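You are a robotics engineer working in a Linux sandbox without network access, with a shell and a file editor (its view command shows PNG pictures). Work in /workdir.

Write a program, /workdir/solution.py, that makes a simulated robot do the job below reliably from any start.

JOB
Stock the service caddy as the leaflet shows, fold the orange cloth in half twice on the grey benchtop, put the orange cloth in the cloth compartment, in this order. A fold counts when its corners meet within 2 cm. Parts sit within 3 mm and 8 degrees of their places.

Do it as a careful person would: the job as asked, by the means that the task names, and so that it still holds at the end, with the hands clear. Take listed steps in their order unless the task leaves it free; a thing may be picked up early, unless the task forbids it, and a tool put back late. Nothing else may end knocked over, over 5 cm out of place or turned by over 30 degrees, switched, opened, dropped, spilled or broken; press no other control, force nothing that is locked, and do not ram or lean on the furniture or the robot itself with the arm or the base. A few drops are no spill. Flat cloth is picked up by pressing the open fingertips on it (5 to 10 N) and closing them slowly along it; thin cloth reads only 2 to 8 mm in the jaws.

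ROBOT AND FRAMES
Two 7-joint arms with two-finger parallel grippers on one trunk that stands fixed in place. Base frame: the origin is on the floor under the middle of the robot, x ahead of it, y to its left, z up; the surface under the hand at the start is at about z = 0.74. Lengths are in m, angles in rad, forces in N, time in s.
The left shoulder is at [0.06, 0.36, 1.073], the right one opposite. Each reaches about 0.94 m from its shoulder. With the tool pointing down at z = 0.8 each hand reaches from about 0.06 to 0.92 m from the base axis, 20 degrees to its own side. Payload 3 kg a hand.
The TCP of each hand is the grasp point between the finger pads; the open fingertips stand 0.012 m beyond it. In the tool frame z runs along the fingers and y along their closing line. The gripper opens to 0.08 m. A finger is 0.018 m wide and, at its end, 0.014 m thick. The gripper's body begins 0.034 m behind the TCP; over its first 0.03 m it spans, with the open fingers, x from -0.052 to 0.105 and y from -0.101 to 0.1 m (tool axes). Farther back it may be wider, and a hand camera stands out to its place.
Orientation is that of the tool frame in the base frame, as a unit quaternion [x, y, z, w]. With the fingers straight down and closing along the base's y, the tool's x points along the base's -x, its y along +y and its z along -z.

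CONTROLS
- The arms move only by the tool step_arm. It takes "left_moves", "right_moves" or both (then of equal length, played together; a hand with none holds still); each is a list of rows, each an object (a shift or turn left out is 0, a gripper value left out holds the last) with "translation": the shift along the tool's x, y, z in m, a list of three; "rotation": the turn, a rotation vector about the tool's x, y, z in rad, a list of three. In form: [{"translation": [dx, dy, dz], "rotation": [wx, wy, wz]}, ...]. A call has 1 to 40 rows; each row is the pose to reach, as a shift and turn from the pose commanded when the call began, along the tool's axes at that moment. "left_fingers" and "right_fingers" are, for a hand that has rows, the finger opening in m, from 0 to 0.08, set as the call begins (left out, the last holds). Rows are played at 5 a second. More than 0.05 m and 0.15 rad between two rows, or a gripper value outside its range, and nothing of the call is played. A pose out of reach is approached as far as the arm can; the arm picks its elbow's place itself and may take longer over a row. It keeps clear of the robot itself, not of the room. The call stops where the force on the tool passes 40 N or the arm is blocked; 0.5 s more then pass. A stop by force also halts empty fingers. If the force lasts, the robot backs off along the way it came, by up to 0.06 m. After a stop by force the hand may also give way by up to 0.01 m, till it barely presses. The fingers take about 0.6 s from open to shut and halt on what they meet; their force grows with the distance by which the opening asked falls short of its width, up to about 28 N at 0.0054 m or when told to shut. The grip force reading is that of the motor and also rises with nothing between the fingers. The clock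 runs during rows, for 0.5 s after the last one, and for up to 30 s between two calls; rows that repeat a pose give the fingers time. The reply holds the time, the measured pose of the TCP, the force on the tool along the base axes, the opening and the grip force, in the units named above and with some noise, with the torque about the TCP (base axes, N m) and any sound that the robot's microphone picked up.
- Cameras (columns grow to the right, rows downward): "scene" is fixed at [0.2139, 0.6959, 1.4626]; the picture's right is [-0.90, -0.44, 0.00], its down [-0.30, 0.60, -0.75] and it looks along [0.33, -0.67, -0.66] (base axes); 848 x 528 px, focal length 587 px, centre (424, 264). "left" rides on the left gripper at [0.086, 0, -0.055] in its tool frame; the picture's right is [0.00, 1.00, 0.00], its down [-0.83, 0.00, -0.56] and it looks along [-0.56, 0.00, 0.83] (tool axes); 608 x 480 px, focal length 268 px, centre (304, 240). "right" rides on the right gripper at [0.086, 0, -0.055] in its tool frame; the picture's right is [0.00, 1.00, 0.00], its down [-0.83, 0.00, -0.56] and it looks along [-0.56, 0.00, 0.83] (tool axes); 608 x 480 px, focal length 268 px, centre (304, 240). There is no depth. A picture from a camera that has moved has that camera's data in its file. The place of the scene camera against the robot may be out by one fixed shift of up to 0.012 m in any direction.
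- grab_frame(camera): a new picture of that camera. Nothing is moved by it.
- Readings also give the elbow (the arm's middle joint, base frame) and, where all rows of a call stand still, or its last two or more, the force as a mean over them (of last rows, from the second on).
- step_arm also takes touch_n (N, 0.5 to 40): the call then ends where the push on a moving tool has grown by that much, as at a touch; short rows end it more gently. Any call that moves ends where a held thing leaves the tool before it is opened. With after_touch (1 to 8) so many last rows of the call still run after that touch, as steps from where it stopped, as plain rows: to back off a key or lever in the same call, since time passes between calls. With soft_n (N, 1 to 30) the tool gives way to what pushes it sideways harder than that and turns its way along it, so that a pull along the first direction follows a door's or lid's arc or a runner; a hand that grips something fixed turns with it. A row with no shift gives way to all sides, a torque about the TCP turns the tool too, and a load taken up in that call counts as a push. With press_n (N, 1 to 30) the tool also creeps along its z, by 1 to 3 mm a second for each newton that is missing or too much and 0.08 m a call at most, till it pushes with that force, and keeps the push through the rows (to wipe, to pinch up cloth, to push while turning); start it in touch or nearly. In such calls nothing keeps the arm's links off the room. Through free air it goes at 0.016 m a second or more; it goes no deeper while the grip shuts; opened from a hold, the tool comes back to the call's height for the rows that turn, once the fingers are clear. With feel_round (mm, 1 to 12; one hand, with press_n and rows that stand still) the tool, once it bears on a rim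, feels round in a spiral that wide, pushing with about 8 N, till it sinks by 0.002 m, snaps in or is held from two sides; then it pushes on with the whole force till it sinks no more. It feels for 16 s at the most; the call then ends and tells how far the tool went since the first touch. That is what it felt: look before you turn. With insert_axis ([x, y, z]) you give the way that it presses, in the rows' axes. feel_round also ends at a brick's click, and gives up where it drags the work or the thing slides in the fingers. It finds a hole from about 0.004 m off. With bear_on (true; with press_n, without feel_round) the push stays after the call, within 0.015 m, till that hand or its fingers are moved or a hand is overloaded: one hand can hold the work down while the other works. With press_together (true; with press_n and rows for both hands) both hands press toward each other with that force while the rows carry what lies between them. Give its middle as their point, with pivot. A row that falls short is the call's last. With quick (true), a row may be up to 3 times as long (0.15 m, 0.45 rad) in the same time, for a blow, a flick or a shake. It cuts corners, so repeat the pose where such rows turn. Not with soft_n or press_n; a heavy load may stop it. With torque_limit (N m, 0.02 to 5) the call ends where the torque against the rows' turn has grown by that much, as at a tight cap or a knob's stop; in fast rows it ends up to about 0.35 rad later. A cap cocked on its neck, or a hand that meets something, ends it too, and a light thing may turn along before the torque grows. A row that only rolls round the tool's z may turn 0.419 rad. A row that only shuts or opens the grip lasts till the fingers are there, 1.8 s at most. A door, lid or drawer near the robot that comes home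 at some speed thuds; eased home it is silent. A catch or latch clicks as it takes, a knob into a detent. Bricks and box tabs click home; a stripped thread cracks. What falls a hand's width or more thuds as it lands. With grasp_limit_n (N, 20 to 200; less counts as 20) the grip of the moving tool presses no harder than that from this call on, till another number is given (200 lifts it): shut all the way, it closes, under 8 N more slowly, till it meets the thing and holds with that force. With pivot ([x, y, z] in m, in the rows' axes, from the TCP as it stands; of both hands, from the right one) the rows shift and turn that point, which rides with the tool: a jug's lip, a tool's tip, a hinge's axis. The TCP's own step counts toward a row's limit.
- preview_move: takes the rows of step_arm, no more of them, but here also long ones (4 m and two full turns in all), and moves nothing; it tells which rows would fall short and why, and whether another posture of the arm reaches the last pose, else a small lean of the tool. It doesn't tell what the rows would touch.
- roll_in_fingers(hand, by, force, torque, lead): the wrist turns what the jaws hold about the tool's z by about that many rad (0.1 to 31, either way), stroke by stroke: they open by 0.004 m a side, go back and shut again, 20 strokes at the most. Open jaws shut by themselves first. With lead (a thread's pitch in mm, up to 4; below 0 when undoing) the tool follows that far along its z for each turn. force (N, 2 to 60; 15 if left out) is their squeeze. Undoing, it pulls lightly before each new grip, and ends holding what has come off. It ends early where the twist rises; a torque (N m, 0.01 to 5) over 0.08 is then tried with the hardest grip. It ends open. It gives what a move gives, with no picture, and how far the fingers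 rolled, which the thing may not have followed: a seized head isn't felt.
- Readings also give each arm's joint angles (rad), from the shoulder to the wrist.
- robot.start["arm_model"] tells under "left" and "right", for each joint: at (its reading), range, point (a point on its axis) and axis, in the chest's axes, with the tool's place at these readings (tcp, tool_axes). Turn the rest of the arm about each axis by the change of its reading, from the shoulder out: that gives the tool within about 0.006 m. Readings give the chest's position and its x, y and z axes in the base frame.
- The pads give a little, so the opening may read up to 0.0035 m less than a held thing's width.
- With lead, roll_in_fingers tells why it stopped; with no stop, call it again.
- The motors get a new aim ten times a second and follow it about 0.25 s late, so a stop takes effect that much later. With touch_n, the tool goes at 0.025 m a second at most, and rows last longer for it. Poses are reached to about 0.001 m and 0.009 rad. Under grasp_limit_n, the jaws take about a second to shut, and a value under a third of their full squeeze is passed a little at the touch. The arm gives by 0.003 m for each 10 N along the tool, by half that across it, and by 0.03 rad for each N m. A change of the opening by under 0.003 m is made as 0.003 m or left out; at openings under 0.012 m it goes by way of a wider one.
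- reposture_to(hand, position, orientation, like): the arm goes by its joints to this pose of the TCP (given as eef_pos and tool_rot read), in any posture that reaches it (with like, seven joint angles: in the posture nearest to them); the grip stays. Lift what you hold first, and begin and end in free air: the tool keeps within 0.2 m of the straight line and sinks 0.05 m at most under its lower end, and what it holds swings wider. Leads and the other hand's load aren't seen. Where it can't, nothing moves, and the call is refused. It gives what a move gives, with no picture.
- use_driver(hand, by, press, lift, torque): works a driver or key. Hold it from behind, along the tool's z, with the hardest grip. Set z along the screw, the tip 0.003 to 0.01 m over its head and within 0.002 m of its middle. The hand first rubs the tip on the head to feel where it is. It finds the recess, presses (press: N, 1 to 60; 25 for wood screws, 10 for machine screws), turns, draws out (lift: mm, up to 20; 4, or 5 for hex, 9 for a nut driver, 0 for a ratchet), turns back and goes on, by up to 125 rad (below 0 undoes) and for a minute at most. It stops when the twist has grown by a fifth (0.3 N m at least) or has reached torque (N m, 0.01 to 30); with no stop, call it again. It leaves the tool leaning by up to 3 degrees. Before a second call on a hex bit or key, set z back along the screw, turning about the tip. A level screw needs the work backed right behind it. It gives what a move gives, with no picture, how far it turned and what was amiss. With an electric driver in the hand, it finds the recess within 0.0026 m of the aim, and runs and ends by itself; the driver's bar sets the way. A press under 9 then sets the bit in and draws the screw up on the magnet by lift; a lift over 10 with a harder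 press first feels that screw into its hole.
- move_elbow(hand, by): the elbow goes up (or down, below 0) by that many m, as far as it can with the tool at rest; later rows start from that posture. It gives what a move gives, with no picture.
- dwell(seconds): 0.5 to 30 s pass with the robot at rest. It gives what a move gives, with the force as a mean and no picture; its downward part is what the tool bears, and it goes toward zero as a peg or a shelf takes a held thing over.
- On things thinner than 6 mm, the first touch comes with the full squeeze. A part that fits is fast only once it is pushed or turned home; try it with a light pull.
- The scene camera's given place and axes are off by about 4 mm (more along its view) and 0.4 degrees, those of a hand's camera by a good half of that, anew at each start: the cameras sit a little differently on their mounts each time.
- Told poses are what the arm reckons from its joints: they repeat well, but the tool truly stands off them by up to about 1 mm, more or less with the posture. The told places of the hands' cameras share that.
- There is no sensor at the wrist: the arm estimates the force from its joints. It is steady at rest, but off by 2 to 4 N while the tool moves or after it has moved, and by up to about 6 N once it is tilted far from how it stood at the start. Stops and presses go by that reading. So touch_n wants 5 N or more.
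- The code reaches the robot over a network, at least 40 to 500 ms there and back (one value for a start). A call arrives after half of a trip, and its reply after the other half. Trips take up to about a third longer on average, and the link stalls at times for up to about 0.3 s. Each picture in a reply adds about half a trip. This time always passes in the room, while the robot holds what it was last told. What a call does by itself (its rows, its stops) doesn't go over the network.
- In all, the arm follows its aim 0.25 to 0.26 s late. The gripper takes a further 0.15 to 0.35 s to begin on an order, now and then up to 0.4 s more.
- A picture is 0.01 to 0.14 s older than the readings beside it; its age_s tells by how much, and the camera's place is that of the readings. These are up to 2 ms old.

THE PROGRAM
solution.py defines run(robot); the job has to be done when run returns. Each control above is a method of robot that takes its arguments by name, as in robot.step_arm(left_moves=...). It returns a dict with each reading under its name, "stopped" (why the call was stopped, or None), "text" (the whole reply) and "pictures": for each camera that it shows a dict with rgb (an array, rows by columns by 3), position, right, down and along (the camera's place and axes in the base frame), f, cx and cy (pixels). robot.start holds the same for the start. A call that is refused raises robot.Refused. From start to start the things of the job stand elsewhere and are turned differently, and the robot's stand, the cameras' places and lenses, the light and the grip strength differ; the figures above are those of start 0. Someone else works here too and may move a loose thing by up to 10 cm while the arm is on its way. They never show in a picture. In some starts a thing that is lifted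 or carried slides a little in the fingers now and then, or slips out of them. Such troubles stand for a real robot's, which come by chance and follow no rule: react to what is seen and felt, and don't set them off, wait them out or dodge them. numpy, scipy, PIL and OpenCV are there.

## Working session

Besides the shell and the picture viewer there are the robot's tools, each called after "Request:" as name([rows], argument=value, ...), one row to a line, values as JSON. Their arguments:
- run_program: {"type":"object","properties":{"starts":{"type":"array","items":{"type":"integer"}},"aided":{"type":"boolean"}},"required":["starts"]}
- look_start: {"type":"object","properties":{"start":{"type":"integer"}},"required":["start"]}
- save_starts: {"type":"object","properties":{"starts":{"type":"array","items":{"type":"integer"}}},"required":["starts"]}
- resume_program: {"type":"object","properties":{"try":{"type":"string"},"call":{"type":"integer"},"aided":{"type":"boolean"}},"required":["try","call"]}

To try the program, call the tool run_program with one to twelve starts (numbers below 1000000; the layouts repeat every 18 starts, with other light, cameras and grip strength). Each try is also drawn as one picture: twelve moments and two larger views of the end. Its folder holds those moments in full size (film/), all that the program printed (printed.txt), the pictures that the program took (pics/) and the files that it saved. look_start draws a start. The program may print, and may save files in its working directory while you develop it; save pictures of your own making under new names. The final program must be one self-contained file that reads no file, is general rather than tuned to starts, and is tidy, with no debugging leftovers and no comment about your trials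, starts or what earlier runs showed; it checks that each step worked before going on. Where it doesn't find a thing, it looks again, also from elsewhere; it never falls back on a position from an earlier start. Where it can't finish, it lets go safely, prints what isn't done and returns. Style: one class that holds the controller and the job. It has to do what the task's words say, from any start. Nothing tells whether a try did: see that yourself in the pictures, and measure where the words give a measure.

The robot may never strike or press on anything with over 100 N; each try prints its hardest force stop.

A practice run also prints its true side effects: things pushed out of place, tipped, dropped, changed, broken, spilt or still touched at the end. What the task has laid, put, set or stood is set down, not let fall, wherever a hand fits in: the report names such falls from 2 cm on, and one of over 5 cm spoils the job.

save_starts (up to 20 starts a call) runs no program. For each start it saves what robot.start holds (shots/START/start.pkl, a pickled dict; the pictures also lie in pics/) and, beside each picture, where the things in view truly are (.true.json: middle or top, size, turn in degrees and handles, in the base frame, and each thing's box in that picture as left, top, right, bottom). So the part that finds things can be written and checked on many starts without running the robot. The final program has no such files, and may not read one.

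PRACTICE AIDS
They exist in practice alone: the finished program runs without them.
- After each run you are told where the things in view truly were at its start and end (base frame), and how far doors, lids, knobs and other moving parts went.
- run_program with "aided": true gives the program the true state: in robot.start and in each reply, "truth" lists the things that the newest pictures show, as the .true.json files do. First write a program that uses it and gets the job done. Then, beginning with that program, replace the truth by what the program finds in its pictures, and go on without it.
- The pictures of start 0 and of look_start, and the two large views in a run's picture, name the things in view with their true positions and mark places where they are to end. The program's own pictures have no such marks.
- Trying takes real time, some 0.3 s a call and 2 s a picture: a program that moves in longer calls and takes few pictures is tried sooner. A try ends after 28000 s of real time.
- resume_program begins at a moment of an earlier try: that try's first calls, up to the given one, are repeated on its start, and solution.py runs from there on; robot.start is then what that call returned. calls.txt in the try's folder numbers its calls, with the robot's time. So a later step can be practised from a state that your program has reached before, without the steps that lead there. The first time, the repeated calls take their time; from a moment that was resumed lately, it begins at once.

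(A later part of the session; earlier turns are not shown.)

```bash
cd /workdir; cat src/c_see.py
```

```text
# ---------------------------------------------------------------- pictures

def project(camera, focal, points):
    local = (points - camera[:3, 3]) @ camera[:3, :3]
    return local[..., :2] / np.maximum(local[..., 2:], 0.01) * focal[0] + focal[1:]


def pixels(view, points):
    return project(view.camera, view.focal, np.asarray(points))


def ground(view, spots, z):
    """Where the lines of sight through these pixels meet the level z."""
    flat = (np.asarray(spots, float) - view.focal[1:]) / view.focal[0]
    rays = np.concatenate([flat, np.ones_like(flat[..., :1])], -1) @ view.camera[:3, :3].T
    return view.camera[:3, 3] + rays * (z - view.camera[2, 3]) / np.minimum(rays[..., 2:], -1e-3)


def sample(image, spots):
    """Image values at the given pixels; NaN outside the picture."""
    flat = np.ascontiguousarray(spots, np.float32).reshape(-1, 2)
    grid = np.resize(flat, (len(flat) // 1024 + 1, 1024, 2))
    values = cv2.remap(image, grid, None, cv2.INTER_LINEAR, borderValue=(np.nan,) * 4)
    return values.reshape(-1, *image.shape[2:])[:len(flat)].reshape(spots.shape[:-1] + image.shape[2:])


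def mean_seen(values, least=0.4):
    """The mean over the last axis without NaN; NaN where too few values are left."""
    seen = np.isfinite(values)
    mean = np.where(seen, values, 0).sum(-1) / np.maximum(seen.sum(-1), 1)
    return np.where(seen.sum(-1) > least * values.shape[-1], mean, np.nan)


def cover(view, points, margin=2):
    """A mask of the pixels that the convex hull of the points takes up."""
    mask = np.zeros(view.rgb.shape[:2], np.uint8)
    hull = cv2.convexHull(np.clip(pixels(view, points), -5000, 5000).round().astype(np.int32))
    cv2.fillConvexPoly(mask, hull, 1)
    cv2.polylines(mask, [hull], True, 1, 2 * margin + 1)
    return mask > 0


def without(view, bodies):
    """The view with the pixels blanked that these convex bodies hide."""
    rgb = view.rgb.copy()
    for points in bodies:
        rgb[cover(view, points)] = np.nan
    return Bag(**{**vars(view), "rgb": rgb, "maps": {}})


def ramp(values, low, high):
    return np.clip((values - low) / (high - low), 0, 1)


def likeness(view, colour):
    """For each pixel, from 0 to 1, how well it has the named colour."""
    if colour not in view.maps:
        hue, saturation, value = cv2.split(cv2.cvtColor(np.nan_to_num(view.rgb), cv2.COLOR_RGB2HSV))
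        if colour == "black":
            width = 2 * round(0.022 * view.focal[0] / max(0.1, view.camera[2, 3] - BENCH_HEIGHT - 0.03)) + 1
            around = cv2.morphologyEx(value, cv2.MORPH_CLOSE, np.ones((width, width))).clip(0.05, 1)
            darkest = cv2.erode(np.nan_to_num(view.rgb.max(2), nan=1), np.ones((width // 2, width // 2))) + 0.02
            fit = ramp(value / around, 0.78, 0.48) * ramp(value / darkest, 2.6, 1.6) * ramp(saturation * value, 0.14, 0.08)
        elif colour == "white":
            red, _, blue = cv2.split(np.nan_to_num(view.rgb) + 0.05)
            fit = ramp(red / blue, 1.025, 1.055) * ramp(saturation, 0.3, 0.15) * ramp(value, 0.4, 0.6)
        else:
            middle, tolerance, least = COLOURS[colour]
            fit = ramp(np.abs(wrap(hue, middle, 360) - middle), 1.25 * tolerance, 0.75 * tolerance)
            fit *= ramp(saturation, 0.75 * least, 1.25 * least) * ramp(value, 0.08, 0.16)
        view.maps[colour] = np.where(np.isnan(view.rgb[..., 0]), np.nan, fit).astype(np.float32)
    return view.maps[colour]


def silhouette(view, matrix, shape, pitch):
    """Points on the outline of a convex solid in a view, and the outline's direction there."""
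    spots = pixels(view, carry(matrix, shape.points)).astype(np.float32)
    ring = shape.points[cv2.convexHull(spots, returnPoints=False)[:, 0]]
    return along_ring(ring, pitch, 0.0012)


def depth_inside(view, matrix, shape, points):
    """How many pixels inside a solid's outline the points of the same thing appear."""
    hull = cv2.convexHull(pixels(view, carry(matrix, shape.points)).astype(np.float32))
    return np.array([cv2.pointPolygonTest(hull, tuple(p), True) for p in pixels(view, carry(matrix, points)).tolist()])


def sees_top(thing, view, matrix):
    return carry(np.linalg.inv(matrix), view.camera[:3, 3])[2] > thing.body.top


def part_outline(thing, view, matrix):
    points, directions = silhouette(view, matrix, thing.body, 0.002)
    if len(thing.solids) > 1:
        clear = depth_inside(view, matrix, thing.solids[1], points) < -1.5
        cap_points, cap_directions = silhouette(view, matrix, thing.solids[1], 0.002)
        shown = sees_top(thing, view, matrix) | (depth_inside(view, matrix, thing.body, cap_points) < -1.5)
        points = np.vstack([points[clear], cap_points[shown]])
        directions = np.vstack([directions[clear], cap_directions[shown]])
    return points, directions


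def telling(thing, matrix):
    """The solid by whose colour a part is known: a fallen bottle may hide its cap."""
    return thing.body if lies(matrix) else thing.key


def part_probes(thing, view, matrix):
    """Points that show the part's main colour, points around it that do not, and its cap."""
    key, top = telling(thing, matrix), thing.solids[-1]
    points, directions = silhouette(view, matrix, key, 0.004)
    middle = key.points.mean(0)
    sight = carry(np.linalg.inv(matrix), view.camera[:3, 3]) - middle
    outward = unit(np.cross(directions, sight))
    outward *= np.sign(((points - middle) * outward).sum(1, keepdims=True))
    inside = np.vstack([points - 0.002 * outward, (points[::2] + middle) / 2])
    cap = UP[None] * (top.bottom + 3 * top.top) / 4
    if top is not key and sees_top(thing, view, matrix):
        inside = inside[depth_inside(view, matrix, top, inside) < -0.5]
    elif top is key or depth_inside(view, matrix, key, cap)[0] > -1:
        cap = cap[:0]
    return inside, points + 0.003 * outward, cap


def part_scores(thing, view, matrix, shifts):
    """How well a view shows the part at the given place, moved by each of the shifts."""
    def seen(points, colour):
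        return mean_seen(sample(likeness(view, colour), pixels(view, carry(matrix, points) + shifts[:, None])))

    inside, outside, cap = part_probes(thing, view, matrix)
    shown, around = [seen(points, telling(thing, matrix).colour) for points in (inside, outside)]
    score = 0.5 * shown + 0.5 * np.minimum(1, shown / LABEL_FREE) - 1.2 * around
    if len(cap):
        score *= 0.8 + 0.2 * np.nan_to_num(seen(cap, thing.solids[-1].colour), nan=0.5)
    return score


def top_sign(thing, view, matrix):
    """How clearly a view shows the lid or label where this place has it: about 1 if so, 0 if not."""
    top, ring = thing.body.top, thing.body.ring
    if thing.round:
        normals, light, dark = unit(ring), top - LID - np.array([0.0015, 0.0025]), top - LID + np.array([0.0015, 0.0025])
    else:
        ring = lattice(np.array([-0.5, 0.5]), np.linspace(-0.3, 0.3, 7)) * thing.size
        normals, light, dark = np.sign(ring) * [1, 0], top * np.linspace(0.6, 0.82, 5), top * np.linspace(0.18, 0.4, 5)
    eye = carry(np.linalg.inv(matrix), view.camera[:3, 3]) - UP * top / 2
    ring = ring[normals @ unit(eye)[:2] > 0.3]
    spots = [pixels(view, carry(matrix, np.c_[np.repeat(ring, len(z), 0), np.tile(z, len(ring))])) for z in (light, dark)]
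    if thing.round:
        plain = np.min([sample(likeness(view, thing.key.colour), s) for s in spots], axis=0) > 0.5
        contrast = np.log(np.divide(*[sample(view.rgb, s[plain]).max(1) + 0.02 for s in spots])) / 0.2
    else:
        contrast = np.log(np.divide(*[sample(view.rgb, s).min(1) + 0.05 for s in spots]))
    return np.nanmedian(contrast) if np.isfinite(contrast).sum() > 3 else 0.0


def socket_outline(*_):
    rims = [along_ring(np.c_[s.ring + p.socket, np.full(len(s.ring), SOCKET_RIM)], 0.004)
            for p in PARTS for s in [solid("white", p.size[:2 - p.round] + 2 * SOCKET_WALL, 0, 0, 0)]]
    return np.vstack([r[0] for r in rims]), np.vstack([r[1] for r in rims])


def leaflet_outline(*_):
    (x0, z0), (x1, z1), y = LEAFLET_FOOT, LEAFLET_TOP, LEAFLET_WIDTH / 2
    return along_ring(np.array([[x0, y, z0], [x0, -y, z0], [x1, -y, z1], [x1, y, z1]]), 0.008)


def bench_outline(*_):
    """The free edges of the benchtop: the near one and the left one."""
    points, directions = along_ring(rectangle(BENCH_SIZE), 0.01)
    free = (directions[:, 0] < -0.5) | (directions[:, 1] < -0.5)
    return points[free], directions[free]


def fit_edges(views, arrange, outline, spread, reaches, bright_inside=False, start=0.0):
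    """Fit an outline to the edges in the views.

    arrange(state, view) gives the camera's place and the thing's place for a state, which
    is expected within spread of 0. Blur may swell the whole outline a little. Returns the
    state and the share of the outline in sight that lies on an edge, with short sides
    counting as much as long ones.
    """
    state, swell, share = np.zeros(len(spread)) + start, 0.0, 0.0
    for reach in reaches:
        found, in_sight, weights = [], [], []
        for view in views:
            camera, matrix = arrange(state, view)
            points, directions = outline(view, matrix)
            spots = project(camera, view.focal, carry(matrix, points))
            course = unit(project(camera, view.focal, carry(matrix, points + 1e-4 * directions)) - spots)
            normals = course[:, ::-1] * [-1, 1]
            offsets = np.arange(-reach - 0.75, reach + 0.8, 0.25)
            profile = np.sqrt(sample(view.rgb, spots[:, None] + normals[:, None] * offsets[:, None]))
            change = profile[:, :-6] - profile[:, 6:]
            strength = change.sum(2) / math.sqrt(3) if bright_inside else np.linalg.norm(change, axis=2)
            offsets = offsets[3:-3]
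            clear = np.isfinite(strength).all(1)
            strength = np.nan_to_num(strength)
            peaks = (strength[:, 1:-1] >= strength[:, :-2]) & (strength[:, 1:-1] >= strength[:, 2:])
            merit = peaks * strength[:, 1:-1] * np.exp(-0.5 * (offsets[1:-1] / reach) ** 2)
            good = clear & (merit.max(1) > 0.035)
            edges = spots + normals * offsets[1:-1][merit.argmax(1), None]
            found.append((view, points[good], edges[good], normals[good]))
            weight = clear.sum() / (8 + (np.maximum(normals @ normals[clear].T, 0) ** 8).sum(1))
            in_sight += list(weight[clear])
            weights += list(weight[good])
        if len(in_sight) < 12:
            return state, 0.0

        def misses(scaled):
            gaps = []
            for view, points, edges, normals in found:
                camera, matrix = arrange(scaled[1:] * spread, view)
                gaps.append(((project(camera, view.focal, carry(matrix, points)) - edges) * normals).sum(1))
            return np.concatenate(gaps) + 0.15 * scaled[0]

        def cost(scaled):
            gaps = misses(scaled)
            return np.r_[np.sign(gaps) * reach / 3 * np.sqrt(np.log1p((3 * gaps / reach) ** 2)), scaled]

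        scaled = least_squares(cost, np.r_[swell, state / spread], max_nfev=12).x
        state, swell = scaled[1:] * spread, scaled[0]
        share = np.dot(np.abs(misses(scaled)) < 1.0, weights) / sum(in_sight)
    return state, share


def refine(views, matrix, outline, spread, reaches, bright_inside=False, axes=None):
    """The place near the given one that fits best, and the share of its outline that is met.

    spread holds the expected shift and turn along and about the given axes (else the base's).
    """
    spread = np.asarray(spread, float)
    free = spread > 0
    pivot = place(matrix[:3, 3]) if axes is None else axes

    def moved(state):
        full = np.zeros(6)
        full[free] = state
        return pivot @ place(full[:3], full[3:]) @ np.linalg.inv(pivot) @ matrix

    state, share = fit_edges(views, lambda s, view: (view.camera, moved(s)), outline, spread[free], reaches,
                             bright_inside)
    return moved(state), share


def distinct(scored, count, apart):
    """The best few of (score, place) pairs that lie apart from each other."""
    best = []
    for _, matrix in sorted(scored, key=lambda pair: -pair[0]):
        if len(best) < count and all(np.linalg.norm(matrix[:3, 3] - other[:3, 3]) > apart for other in best):
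            best.append(matrix)
    return best


def sweep(views, feature, inside, outside, origins, yaws, count=1):
    """Among level places, those where the feature is highest inside as against outside."""
    scored = []
    images = [feature(view).astype(np.float32) for view in views]
    for yaw in yaws:
        turn = place((0, 0, 0), yaw)
        contrast = np.hstack([sample(image, pixels(view, carry(turn, inside) + origins[:, None]))
                              - sample(image, pixels(view, carry(turn, outside) + origins[:, None]))
                              for view, image in zip(views, images)])
        scores = np.nan_to_num(mean_seen(np.clip(contrast, -1, 1), 0.25), nan=-1)
        scored += [(scores[i], place(origins[i], yaw)) for i in np.argsort(-scores)[:20 * count]]
    return distinct(scored, count, 0.025)


# ---------------------------------------------------------------- the cloth's outline

def traced(mask, origin, pitch):
    """The outline of the largest patch in a map, counter-clockwise, with a point every 2 mm."""
    rings = cv2.findContours(mask.astype(np.uint8), cv2.RETR_EXTERNAL, cv2.CHAIN_APPROX_NONE)[0]
    ring = max(rings, key=cv2.contourArea, default=np.zeros((0, 1, 2)))[:, 0, ::-1] * pitch + origin
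    if len(ring) < 40:
        return None
    ring = gaussian_filter1d(ring[::1 if signed_area(ring) > 0 else -1], 1.5, axis=0, mode="wrap")
    length = np.r_[0, np.cumsum(np.linalg.norm(ring - np.roll(ring, -1, 0), axis=1))]
    marks = np.arange(0, length[-1], 0.002)
    return np.stack([np.interp(marks, length[:-1], values, period=length[-1]) for values in ring.T], 1)


def cross(a, b):
    return a[..., 0] * b[..., 1] - a[..., 1] * b[..., 0]


def square_to(way):
    """The direction a quarter turn to the left of this one."""
    return np.array([-way[1], way[0]])


def signed_area(ring):
    return cross(ring, np.roll(ring, -1, 0)).sum() / 2


def stretch_of(ring, first, last):
    return ring[np.arange(first, last + 1) % len(ring)]


def line_through(points):
    """The middle and direction of the line that fits the points, and their largest distance from it."""
    middle = points.mean(0)
    direction = np.linalg.svd(points - middle, full_matrices=False)[2][0]
    direction *= np.sign(direction @ (points[-1] - points[0]) + 1e-9)
    return middle, direction, np.abs(cross(points - middle, direction)).max()


def meeting(line, other):
    (p, d, _), (q, e, _) = line, other
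    return p + d * cross(q - p, e) / cross(d, e)


def tip_hold(ring, index, inset=0.023):
    """Where to pinch a tip of the outline, and the heading across which the fingers close best."""
    inward = square_to(unit(ring[(index + 15) % len(ring)] - ring[index - 15]))
    return ring[index] + inset * inward, heading(inward)


def tips_of(ring):
    """The outline's convex corners, each as its index and its inner angle."""
    ahead, behind = [unit(np.roll(ring, -k, 0) - ring) for k in (12, -12)]
    angles = np.arctan2(cross(ahead, behind), (ahead * behind).sum(1)) % (2 * math.pi)
    return [(i, angles[i]) for i in np.flatnonzero((angles < 2.9) & (angles == minimum_filter1d(angles, 21, mode="wrap")))]


def corner_of(ring, way):
    """The corner that is foremost this way.

    If it is square, its tip is where the edges would meet, and lack how far the cloth stays from there.
    """
    index = np.argmax(ring @ way)
    after, before = [line_through(stretch_of(ring, index + a, index + b)) for a, b in ((14, 40), (-40, -14))]
    square = cross(before[1], after[1]) > math.cos(0.3) and max(before[2], after[2]) < 0.005
    tip = meeting(before, after) if square else ring[index]
    return Bag(index=index, square=square, tip=tip, lack=np.linalg.norm(ring - tip, axis=1).min())


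def tip_pairs(ring, way):
    """Pairs of tips, one of them foremost this way; first those that are likeliest to be the ends of one hem."""
    found, behind = [], (ring @ way).max() - ring @ way
    for (i, first), (j, second) in itertools.permutations(tips_of(ring), 2):
        chord, between = ring[j] - ring[i], stretch_of(ring, i, i + (j - i) % len(ring))
        length = np.linalg.norm(chord)
        if length > 0.14 and len(between) <= len(ring) / 2 + 1:
            faults = (0.7 * (max(0, first - 1.7) + max(0, second - 1.7)), 5 * abs(length - 0.27),
                      10 * min(line_through(between)[2], 0.03), 0.4 * abs(chord[0]) / length,
                      12 * min(behind[[i, j]]), max(behind[[i, j]]))
            found.append((sum(faults), (i, j)))
    return [pair for _, pair in sorted(found)]


def near_hem(ring):
    """The near edge between its corners. It is whole if it is one hem, and neat if no corner is turned up."""
    left, right = corner_of(ring, (-1, 0.7)), corner_of(ring, (-1, -0.7))
    width = math.dist(left.tip, right.tip)
    whole = left.square and right.square and abs(width - CLOTH_SIDE) < 0.02
    return Bag(left=left, right=right, width=width, along=unit(right.tip - left.tip), whole=whole,
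               neat=whole and max(left.lack, right.lack) < TUNE.lack)


def hem_holds(hem, inset):
    """Where the left and the right hand pinch the ends of a hem, so far inside it."""
    return [(corner.tip + inset * square_to(hem.along) + side * TUNE.side * hem.along, heading(hem.along))
            for corner, side in ((hem.left, 1), (hem.right, -1))]


def middle_holds(ring, hem):
    """Where they pinch the middles of the sides that rise from a hem; None unless it lies flat up to there."""
    spots = []
    for corner, side in ((hem.left, -1), (hem.right, 1)):
        edge = stretch_of(ring, *sorted(corner.index + side * np.array([12, 86])))
        _, direction, crookedness = line_through(edge)
        if crookedness > 0.005:
            return None
        middle = edge[np.argmin(np.abs(np.linalg.norm(edge - corner.tip, axis=1) - CLOTH_SIDE / 2))]
        spots.append(middle + HEM_INSET * square_to(direction))
    flat = abs(math.dist(*spots) + 2 * HEM_INSET - CLOTH_SIDE) < 0.024
    return [(spot, heading(hem.along)) for spot in spots] if flat else None


def oblong_of(ring, length):
    """The outline as an oblong of this length and half the cloth's width; None if it is nothing like it.

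    corners is where its sides meet, counter-clockwise from the far left, and excess by how much
    each side that begins there is too long.
    """
    box = cv2.boxPoints(cv2.minAreaRect(ring.astype(np.float32)))
    box = box[::1 if signed_area(box) > 0 else -1]
    box = np.roll(box, -np.argmax(box.sum(1)), 0)
    ends = (ring @ unit(unit(box - np.roll(box, 1, 0)) + unit(box - np.roll(box, -1, 0))).T).argmax(0)
    tips, counts, sides = ring[ends], (np.roll(ends, -1) - ends) % len(ring), np.array([HALF, length] * 2)
    misses = np.r_[np.linalg.norm(tips - np.roll(tips, -1, 0), axis=1) - sides,
                   np.linalg.norm(tips[:2] - tips[2:], axis=1) - math.hypot(HALF, length)]
    if np.abs(misses).max() > 0.025 or signed_area(ring) < 0.93 * signed_area(tips):
        return None
    lines = [line_through(stretch_of(ring, end + 10, end + count - 10)) for end, count in zip(ends, counts)]
    corners = np.array([meeting(a, b) for a, b in zip(lines[-1:] + lines, lines)])
    return Bag(corners=corners, excess=np.linalg.norm(corners - np.roll(corners, -1, 0), axis=1) - sides,
               lack=cdist(corners, ring).min(1), crookedness=np.array([line[2] for line in lines]))
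```

```bash
cd /workdir; cat src/e_parts.py
```

```text
    # ------------------------------------------------------------ finding the parts

    def in_sight(self, view, point):
        return leaflet_distance(self.leaflet, np.linspace(point, view.camera[:3, 3], 30)).min() > 0.004

    def colour_fit(self, thing, views, matrix, shifts=np.zeros((1, 3))):
        """The part's score over the views that have it in sight, for each shift of its place."""
        middle = carry(matrix, telling(thing, matrix).points.mean(0))
        scores = [part_scores(thing, view, matrix, shifts) for view in views if self.in_sight(view, middle)]
        scores = np.reshape(scores, (-1, len(shifts)))
        return np.nansum(scores, 0) / (np.isfinite(scores).sum(0) + 0.1)

    def doubt(self, thing, spots):
        """What counts against finding the part at each spot: far from where it was, or seen empty."""
        def distance(point):
            return np.linalg.norm((spots - point)[..., :2], axis=-1)

        far = 0.5 * np.clip(distance(self.last_seen[thing.name]) - 0.1, 0, 0.5) if thing.name in self.last_seen else 0
        return far + sum(0.15 * (distance(point) < 0.035) for name, point in self.refuted if name == thing.name)

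    def guesses(self, thing, views, spots, ways):
        """The few places among these spots and postures at which the part's colours fit best."""
        key = telling(thing, ways[0])
        coloured = [cv2.dilate(np.nan_to_num(likeness(view, key.colour)), np.ones((5, 5))) for view in views]
        found = []
        for posture in ways:
            middle = carry(posture, UP * (0.2 * key.bottom + 0.8 * key.top))
            hits = [np.nan_to_num(sample(image, pixels(view, spots + middle))) for view, image in zip(views, coloured)]
            left = spots[np.max(hits, axis=0) > 0.5]
            while len(left):
                close = np.abs(left - left[0]).max(1) < 0.05
                group, left = left[close], left[~close]
                scores = self.colour_fit(thing, views, place(group.mean(0)) @ posture, group - group.mean(0))
                scores -= self.doubt(thing, group)
                found += [(scores[i], place(group[i]) @ posture) for i in np.argsort(-scores)[:40] if scores[i] > 0.1]
        return distinct(found, 5, 0.006)

    def locate(self, thing, views, spots, expected=None):
        """The place that suits the part's colours and edges best; None if none does.

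        With an expected place the views are close ones. After a mishap the part may have fallen.
        """
        best, best_place, close = 1.0, None, expected is not None
        for fallen in (False, True)[:1 + self.mishap]:
            spread = (0.002, 0.002, 0.002 * fallen, 0, 0, 0 if thing.round and not fallen else 0.25)
            guesses = self.guesses(thing, views, spots, postures(thing, fallen, math.pi / (12 if close else 8)))
            if close and lies(expected) == fallen:
                guesses.append(expected if fallen else place(np.r_[expected[:2, 3], spots[0, 2]], heading(expected[:2, 0])))
            for guess in guesses:
                matrix, share = refine(views, guess, lambda v, m: part_outline(thing, v, m), spread,
                                       (6, 4, 2.5, 1.5) if close else (2, 1.5))
                colours = self.colour_fit(thing, views, matrix)[0]
                merit = colours + share - 0.08 * fallen - (0 if close else self.doubt(thing, matrix[:3, 3]))
                if colours > (0.1 if close and share > 0.85 else 0.25) and merit > best:
                    best, best_place = merit, matrix
                if best > 1.7:
                    return best_place
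        return best_place

    def bench_spots(self, pitch):
        half = np.r_[BENCH_SIZE, 0] / 2 + [0.004, 0.004, 0]
        spots = carry(self.bench, block(-half, half, pitch))
        return spots[np.minimum(caddy_distance(self.caddy, spots), leaflet_distance(self.leaflet, spots)) > 0.005]

    def on_support(self, spots):
        """The spots at the level of what bears a part there: the bench, the compartment's floor or the rims."""
        local = carry(np.linalg.inv(self.caddy), spots)
        inside = (np.abs(local[:, :2]) < np.array(CADDY_SIZE[:2]) / 2).all(1)
        level = np.where(local[:, 0] < COMPARTMENT_MIDDLE[0] + COMPARTMENT_SIZE / 2, CADDY_FLOOR, SOCKET_RIM)
        return np.c_[spots[:, :2], self.table + inside * level]

    def edge_distance(self, points):
        """How far inside the free edges of the benchtop the points are."""
        local = carry(np.linalg.inv(self.bench), points)
        return np.minimum(local[..., 0] + BENCH_SIZE[0] / 2, BENCH_SIZE[1] / 2 - local[..., 1])

    def cloth_distance(self, points):
        return np.linalg.norm(points[:, None, :2] - self.heap[None, :, :2], axis=2).min(1, initial=1)

    def cloth_spots(self, views, z):
        """The spots over the bench at which every view that has them shows the cloth."""
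        spots = self.bench_spots(0.006) + UP * z
        shown = np.stack([sample(likeness(view, "orange"), pixels(view, spots)) for view in views], 1)
        spots = spots[np.nan_to_num(mean_seen(shown, 0)) > 0.75]
        for matrix in self.places.values():
            spots = spots[np.linalg.norm((spots - matrix[:3, 3])[:, :2], axis=1) > 0.02]
        return spots

    def view_from(self, hand, poses):
        """A picture from the first of these poses that the hand can take up; None if there is none."""
        pose = next((p for p in poses if self.clearance(hand, [p], 0.08) > 0.015), None)
        if pose is None:
            return None
        self.park(OTHER[hand])
        return self.look(hand) if self.travel(hand, pose, 0.08) else None

    def scan(self, thorough=False):
        """Look over the bench for the parts that are not stocked yet, and for the cloth."""
        stands = [("left", -0.2, 0.0), ("left", -0.15, 0.27), ("left", 0.02, 0.36)]
        if thorough:
            stands += [("left", 0.15, 0.36), ("right", -0.03, 0.05), ("right", -0.12, -0.2), ("right", 0.1, -0.28)]
        views = []
        for hand, *spot in stands:
            poses = [viewing(carry(self.bench, np.r_[spot, 0]), 0.36, 0, pitch) for pitch in (-0.2, 0, 0.2)]
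            views += filter(None, [self.view_from(hand, poses)])
        spots = self.bench_spots(0.003)
        if thorough:
            rims = carry(self.caddy, block((0.04, -0.095, 0), (0.155, 0.095, 0), 0.003))
            spots, self.mishap = self.on_support(np.vstack([spots, rims])), True
        for thing in PARTS:
            if thing.name not in self.stocked:
                self.note(thing, self.locate(thing, views, spots))
        self.heap = self.cloth_spots(views, 0.015)

    def note(self, thing, matrix):
        self.places.pop(thing.name, None)
        if matrix is not None:
            self.places[thing.name] = matrix
            self.last_seen.setdefault(thing.name, matrix[:3, 3])

    def measure(self, thing, view):
        """Bring the part's place up to date from a close view. False if it is not near there."""
        expected = self.places[thing.name]
        middle, = self.on_support(carry(expected, UP[None] * thing.height / 2))
        for span in (0.014, 0.11):
            matrix = self.locate(thing, [view], middle + block((-span, -span, 0), (span, span, 0), 0.002), expected)
            if matrix is not None:
                break
        else:
            self.refuted.append((thing.name, middle))
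        if matrix is not None and matrix[:3, 2] @ expected[:3, 2] < -0.7 and not thing.bottle:
            matrix = end_for_end(thing, matrix)
        self.note(thing, matrix)
        return matrix is not None

    def inspect(self, thing):
        """Look at a fallen part from its sides till it is clear which end is its top."""
        lead = 0.0
        for turn, hand in itertools.product((1.57, -1.57, 0.8, -0.8, 2.4, -2.4), ("right", "left")):
            matrix = self.places[thing.name]
            poses = [viewing(carry(matrix, UP * thing.height / 2), distance, heading(matrix[:2, 2]) + turn, pitch)
                     for distance in (0.17, 0.22) for pitch in (0.1, -0.2)]
            view = self.view_from(hand, [tool_pose(hand, tool_place(pose)) for pose in poses])
            if view is None:
                continue
            if not self.measure(thing, view) or not lies(self.places[thing.name]) or thing.bottle:
                return
            matrix = self.places[thing.name]
            lead += top_sign(thing, view, matrix) - top_sign(thing, view, end_for_end(thing, matrix))
            if lead < 0:
                self.places[thing.name], lead = end_for_end(thing, matrix), -lead
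            if lead > 0.6:
                return

    # ------------------------------------------------------------ moving the parts

    def hover(self, thing, grasp):
        return backed(grasp, thing.height - thing.hold + FINGERTIP + 0.015 + 0.02 * (grasp[2] < self.table + 0.03))

    def hold_point(self, thing, matrix):
        point = carry(matrix, UP * thing.hold)
        return np.r_[point[:2], max(point[2], carry(matrix, thing.points)[:, 2].min() + 0.017, self.table + 0.017)]

    def grasps(self, thing, hand, matrix, onward, skews=((0, 0),)):
        """Ways to take a part. An onward one suits its socket, or stands it up. A skew is a yaw and a roll."""
        point = self.hold_point(thing, matrix)
        natural = 0.6 * heading(point - SHOULDER[hand])
        pitches = (0,) if onward else (0, 0.2, 0.4, 0.6, -0.2, -0.4, -0.7, -1.0)
        if lies(matrix):
            yaws, pitches = heading(-matrix[:2, 2]) + np.arange(2 - onward) * math.pi, (RIGHTING,) if onward else pitches
        elif thing.round:
            yaws = natural + np.arange(24) * math.pi / 12
        else:
            yaws = heading(matrix[:2, 1]) + np.arange(0, 4, 1 + onward) * math.pi / 2
        found = []
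        for yaw, pitch, skew in itertools.product(yaws, pitches, skews):
            width = np.ptp(carry(matrix, thing.body.points) @ tool_place(pose_at(point, yaw))[:3, 1])
            pose = tool_pose(hand, tool_place(pose_at(point, yaw + skew[0], pitch, skew[1])))
            slant = np.abs(skew).sum()
            for margin in (0.008, 0.004):
                opening = width + 2 * margin + 0.025 * slant
                gap = self.clearance(hand, [pose, self.hover(thing, pose)], opening, thing)
                tips = carry(tool_place(pose), np.vstack(fingers(opening, PAD)))
                cost = (0.25 * abs(pose[3] - natural) + 60 * max(0, 0.012 - self.cloth_distance(tips).min())
                        + 100 * (0.008 - margin) + 3 * slant + 1.5 * (not onward)
                        + 3 * sum((np.abs(pose - other) < [0.01] * 3 + [0.15] * 3).all() for other in self.barred))
                if not (onward and lies(matrix)):
                    cost += 2 * abs(pitch) + 150 * max(0, 0.014 - gap)
                if gap > (0.004 if onward else 0.001):
                    found.append(Bag(hand=hand, pose=pose, opening=opening, width=width, cost=cost, slant=slant,
                                     inserts=onward and not lies(matrix)))
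                if gap > 0.012 or gap < -0.004:
                    break
        return found

    def onward_grasps(self, thing, matrix):
        return [grasp for hand in (HANDS if lies(matrix) else ["right"]) for grasp in self.grasps(thing, hand, matrix, True)]

    def choose_grasp(self, thing):
        matrix = self.places[thing.name]
        options = self.onward_grasps(thing, matrix)
        if all(grasp.cost > 1.5 for grasp in options):
            options += [grasp for hand in HANDS for grasp in self.grasps(thing, hand, matrix, False)]
        if not options:
            skews = lattice(*[np.linspace(-0.3, 0.3, 5)] * 2)
            options = [grasp for hand in HANDS for grasp in self.grasps(thing, hand, matrix, False, skews)]
        return min(options, key=lambda grasp: grasp.cost, default=None)

    def approach(self, thing):
        """Hover over a part till a close look bears out its place. Returns the grasp, or None."""
        for _ in range(4):
            grasp, expected = self.choose_grasp(thing), self.places[thing.name]
            if grasp is None:
                return None
            self.park(OTHER[grasp.hand])
            if not (self.travel(grasp.hand, self.hover(thing, grasp.pose), grasp.opening)
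                    and self.measure(thing, self.look(grasp.hand))):
                return None
            matrix = self.places[thing.name]
            if lies(matrix) and not lies(expected):
                return None
            axis = 2 if lies(matrix) else 0
            turn = wrap(heading(matrix[:2, axis]) - heading(expected[:2, axis]), 0, math.pi)
            turn *= lies(matrix) or not thing.round
            pose = pose_at(self.hold_point(thing, matrix), grasp.pose[3] + turn, *grasp.pose[4:])
            width = np.ptp(carry(matrix, thing.body.points) @ tool_place(pose)[:3, 1])
            if (np.linalg.norm((pose - grasp.pose)[:3]) < 0.008 and abs(turn) < 0.25
                    and abs(width - grasp.width) < 0.002 + 0.06 * grasp.slant
                    and self.clearance(grasp.hand, [pose], grasp.opening, thing) > 0.001):
                grasp.pose = pose
                return grasp
        return None

    def pick(self, thing):
        """Take a part from the bench. Returns the grasp, or None if the part is not in the hand."""
        grasp = self.approach(thing)
        if grasp is None:
            return None
        hand, hover = grasp.hand, self.hover(thing, grasp.pose)
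        self.move({hand: [hover, backed(hover, -0.01)]}, step=0.01)
        self.move({hand: [grasp.pose]}, step=0.005, touch_n=10)
        if self.near(hand, grasp.pose):
            self.grip({hand: 0})
            if abs(self.opening(hand) + 0.001 - grasp.width) < 0.003 + 0.03 * grasp.slant:
                in_hand = squared(thing, np.linalg.inv(self.tool(hand)) @ self.places.pop(thing.name))
                self.held[hand] = Bag(thing=thing, matrix=in_hand, width=self.opening(hand), opening=grasp.opening)
                self.draw_in(hand)
                return grasp
            self.grip({hand: grasp.opening})
        else:
            self.barred.append(grasp.pose)
        self.move({hand: [hover]}, step=0.02)
        return None

    def draw_in(self, hand):
        """Bring a part that was taken near an edge of the bench inward, so that it is not carried over the floor."""
        held, start = self.held[hand], shifted(self.pose(hand), UP * 0.015)
        shifts = block((-0.02, -0.12, 0), (0.12, 0.02, 0), 0.02)
        gain = np.minimum(self.edge_distance(start[:3] + shifts), 0.13) - self.edge_distance(start[:3])
        merit = gain - 0.3 * np.linalg.norm(shifts, axis=1)
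        for shift in shifts[[i for i in np.argsort(-merit) if merit[i] > 0.01]]:
            poses = np.linspace(start, shifted(start, shift), 9)
            if (self.clearance(hand, poses[2:], held.width, held.thing) > 0.008
                    and self.cloth_distance(poses[1:]).min() > min(0.03, self.cloth_distance(poses[:1])[0] - 0.002)):
                self.move({hand: [start, poses[-1]]}, step=0.02)
                return

    def still_held(self, hand):
        """Whether the hand still has its part, if only by the cap."""
        held = self.held[hand]
        if held is not None and self.opening(hand) < 0.004:
            self.last_seen[held.thing.name] = self.pose(hand)[:3]
            self.held[hand], self.mishap = None, True
        elif held is not None and self.opening(hand) < held.width - 0.005:
            slide = held.thing.body.top + FINGERTIP - np.linalg.inv(held.matrix)[2, 3]
            held.matrix, held.width = held.matrix @ place(-UP * slide), self.opening(hand)
        return self.held[hand] is not None

    def measure_held(self, hand, view, askew=False):
        """Bring up to date how far the held part has slid down the fingers, or also askew."""
        held, tool = self.held[hand], self.tool(hand)
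        thing, matrix = held.thing, tool @ held.matrix
        down = -UP @ tool[:3, :3]
        slides = np.arange(-0.004, 0.024, 0.0015)[:, None] * down
        if askew:
            slides = (slides + np.arange(-0.009, 0.01, 0.0015)[:, None, None] * np.cross(down, [0, 1, 0])).reshape(-1, 3)
        best, start = -np.inf, matrix
        for lean in np.arange(-3 * askew, 3 * askew + 1) / 10:
            leaning = tool @ place((0, 0, 0), (0, lean, 0)) @ held.matrix
            scores = np.nan_to_num(part_scores(thing, view, leaning, slides @ tool[:3, :3].T))
            scores -= 4 * np.linalg.norm(slides, axis=1) + 0.3 * abs(lean)
            if scores.max() > best:
                best, start = scores.max(), place(tool[:3, :3] @ slides[scores.argmax()]) @ leaning
        spread = (0.002, 0.0005, 0.003, 0, 0.05, 0.01) if askew else (0, 0.0005, 0.003, 0, 0, 0.01)
        fits = [refine([view], guess, lambda v, m: part_outline(thing, v, m), spread, (6, 4, 2.5, 1.5), axes=tool)
                for guess in (matrix, start)]
        matrix, share = max(fits, key=lambda fit: fit[1])
        if share < 0.45 and not askew:
            return self.measure_held(hand, view, True)
        if share > 0.45:
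            held.matrix = np.linalg.inv(tool) @ matrix
        return share

    def setting(self, hand, point, yaw, upright=True):
        """The tool pose with this yaw that has the held part standing, or lying, on the point."""
        held = self.held[hand]
        pitch = -math.atan2(held.matrix[0, 2], -held.matrix[2, 2])
        pose = pose_at((0, 0, 0), yaw, pitch if upright else pitch - math.copysign(math.pi / 2, pitch))
        matrix = tool_place(pose) @ held.matrix
        return shifted(pose, point - np.r_[matrix[:2, 3], carry(matrix, held.thing.points)[:, 2].min()])

    def let_go(self, hand, opening):
        """Open the fingers round a part that rests, and draw them off it."""
        held, pose = self.held[hand], self.pose(hand)
        self.places[held.thing.name] = self.tool(hand) @ held.matrix
        self.last_seen[held.thing.name] = pose[:3]
        self.grip({hand: opening})
        self.held[hand] = None
        self.move({hand: [self.hover(held.thing, pose)]}, step=0.015)

    def free_spot(self, hand):
        """A spot, a yaw and whether upright: how to put the held part down so that it can be taken onward."""
        held = self.held[hand]
        spots = self.bench_spots(0.02)
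        gaps = np.min([self.room(spots + UP * 0.03), leaflet_distance(self.leaflet, spots) - 0.03,
                       self.cloth_distance(spots), 0.7 * self.edge_distance(spots),
                       carry(np.linalg.inv(self.caddy), spots)[:, 1] - CADDY_SIZE[1] / 2], axis=0)
        stretch = np.max([np.linalg.norm((spots - SHOULDER[h])[:, :2], axis=1) for h in (hand, "right")], axis=0)
        merit = np.minimum(gaps, 0.075) - 0.05 * stretch - np.maximum(0, stretch - 0.72)
        spots = spots[[i for i in np.argsort(-merit) if gaps[i] > 0.03]]
        fallback = None
        for upright in (True, False):
            if not -1.25 < self.setting(hand, spots[0], 0, upright)[4] < 0.85:
                continue
            for spot, turn in itertools.product(spots[:150], sorted(np.arange(-10, 11) * 0.3, key=abs)):
                pose = self.setting(hand, spot, 0.6 * heading(spot - SHOULDER[hand]) + turn, upright)
                poses = [pose, shifted(pose, UP * 0.1), self.hover(held.thing, pose)]
                if self.clearance(hand, poses, held.opening, held.thing) > (0.01 if upright else 0.003):
                    fallback = fallback or (spot, pose[3], upright)
                    if self.onward_grasps(held.thing, tool_place(pose) @ held.matrix):
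                        return spot, pose[3], upright
        return fallback

    def set_aside(self, hand):
        """Put the held part down on a free spot of the bench."""
        where = self.free_spot(hand)
        if where is None or not self.travel(hand, shifted(self.setting(hand, *where), UP * 0.03)) and self.still_held(hand):
            raise RuntimeError(f"no place can be reached for the {self.held[hand].thing.name}")
        if self.still_held(hand):
            self.measure_held(hand, self.look(hand))
            pose = self.setting(hand, *where)
            self.move({hand: [shifted(pose, UP * 0.008)]}, step=0.015)
            self.move({hand: [shifted(pose, UP * -0.001)]}, step=0.003, touch_n=6)
        if self.still_held(hand):
            self.let_go(hand, self.held[hand].opening)

    def socket(self, thing, caddy):
        return caddy @ place(np.r_[thing.socket, CADDY_FLOOR])

    def socket_yaw(self, thing):
        """The yaw of the right hand that has the most room at the part's socket."""
        held, goal = self.held["right"], self.socket(thing, self.caddy)
        if thing.round:
            yaws = np.arange(-3, 9) * math.pi / 8
        else:
            skew = heading((tool_place(pose_at((0, 0, 0))) @ held.matrix)[:2, 0])
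            yaws = wrap(heading(goal[:2, 0]) - skew, math.pi / 2, math.pi) + np.array([0, -math.pi])

        def merit(yaw):
            pose = self.setting("right", goal[:3, 3], yaw)
            gap = self.clearance("right", [pose, shifted(pose, UP * 0.025)], held.width + 0.009)
            return min(gap, 0.009) - 0.001 * abs(yaw - math.pi / 2)

        return max(yaws, key=merit)

    def find_sockets(self, view, hidden=()):
        """The caddy's place as this view shows it. A caddy that has been moved is noted anew."""
        bodies = [carry(self.places[p.name], p.points) for p in PARTS if p.name in self.stocked]
        seen, share = refine([without(view, bodies + list(hidden))], self.caddy, socket_outline,
                             (0.001, 0.001, 0.0003, 0, 0, 0.002), (5, 3, 1.5), True)
        if share < 0.55:
            found, found_share = self.find_caddy(without(view, hidden), self.caddy, 0.11, 0.3)
            seen = place(np.r_[found[:2, 3], self.table], heading(found[:2, 0])) if found_share > 0.55 else self.caddy
        if np.abs(seen - self.caddy).max() > 0.004:
            self.caddy = seen
            self.places.update({p.name: self.socket(p, seen) for p in PARTS if p.name in self.stocked})
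        return seen

    def insert(self, thing):
        """Put the part that the right hand holds into its socket. True if it was let go there."""
        hand, depth = "right", SOCKET_RIM - CADDY_FLOOR
        tries = 0
        for _ in range(6):
            yaw = self.socket_yaw(thing)
            above = shifted(self.setting(hand, self.socket(thing, self.caddy)[:3, 3], yaw), UP * (depth + 0.03))
            if self.near(hand, above, 0.03):
                self.move({hand: [above]}, step=0.015)
            else:
                self.travel(hand, above)
            if not self.still_held(hand) or tries == 2:
                break
            view = self.look(hand)
            self.measure_held(hand, view, askew=tries > 0)
            caddy = self.find_sockets(view, [carry(self.tool(hand) @ self.held[hand].matrix, thing.points)])
            home = self.setting(hand, self.socket(thing, caddy)[:3, 3], self.socket_yaw(thing))
            if not self.near(hand, shifted(home, UP * (depth + 0.03)), 0.03):
                continue
            tries += 1
            self.move({hand: [shifted(home, UP * (depth + 0.005))] * 2}, step=0.015)
            self.move({hand: [shifted(home, UP * -0.001)]}, step=0.004, touch_n=9)
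            if not self.still_held(hand):
                break
            if self.pose(hand)[2] < home[2] + 0.008:
                self.let_go(hand, self.held[hand].width + 0.009)
                return True
            self.move({hand: [shifted(self.pose(hand), UP * 0.015)]}, step=0.01)
        if self.still_held(hand):
            self.set_aside(hand)
        return False

    def seated(self, thing, view):
        """Whether the view shows the part home in its socket; it then counts as stocked."""
        def outline(v, matrix):
            points, directions = part_outline(thing, v, matrix)
            return points[points[:, 2] > SOCKET_RIM], directions[points[:, 2] > SOCKET_RIM]

        goal = self.socket(thing, self.find_sockets(view, [carry(self.socket(thing, self.caddy), thing.points)]))
        (matrix, share), (_, on_rim) = [refine([view], place(UP * z) @ goal, outline, (0.001, 0.001, 0.001, 0, 0, 0), (4, 2, 1.5))
                                        for z in (0, SOCKET_RIM - CADDY_FLOOR)]
        coloured = thing.key.colour == "black" or part_scores(thing, view, matrix, np.zeros((1, 3)))[0] > 0.15
        if coloured and share > max(0.45, on_rim) and np.linalg.norm(matrix[:3, 3] - goal[:3, 3]) < 0.004:
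            self.places[thing.name] = self.socket(thing, self.caddy)
            self.stocked.add(thing.name)
        return thing.name in self.stocked

    def search(self, thing, setbacks):
        """Look for a part, the harder the more often it has been missed: in its socket and under the cloth too."""
        if thing.name in self.last_seen and setbacks == 1 and self.check_socket(thing):
            return
        if setbacks >= 2 and setbacks % 2 == 0:
            any(self.shift_cloth() for _ in range(3))
        self.scan(thorough=setbacks % 2 == 1)

    def check_socket(self, thing):
        """Whether a look from above shows the part in its socket."""
        goal = self.socket(thing, self.caddy)
        view = self.view_from("right", [viewing(goal[:3, 3] + UP * 0.03, distance, 1.2, 0.1) for distance in (0.17, 0.2, 0.25)])
        return view is not None and self.seated(thing, view)

    def stock(self, thing):
        setbacks = 0
        for _ in range(14):
            if thing.name not in self.places:
                self.search(thing, setbacks)
                setbacks += 1
            if thing.name in self.places and lies(self.places[thing.name]):
                self.inspect(thing)
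            if thing.name in self.places and thing.name not in self.stocked:
                grasp = self.pick(thing)
                if grasp is None:
                    self.note(thing, None)
                    self.mishap = True
                elif not grasp.inserts:
                    self.set_aside(grasp.hand)
                elif self.insert(thing):
                    self.seated(thing, self.look("right"))
            if thing.name in self.stocked:
                return
            if setbacks > 7:
                break
        raise RuntimeError(f"the {thing.name} could not be stocked")
```

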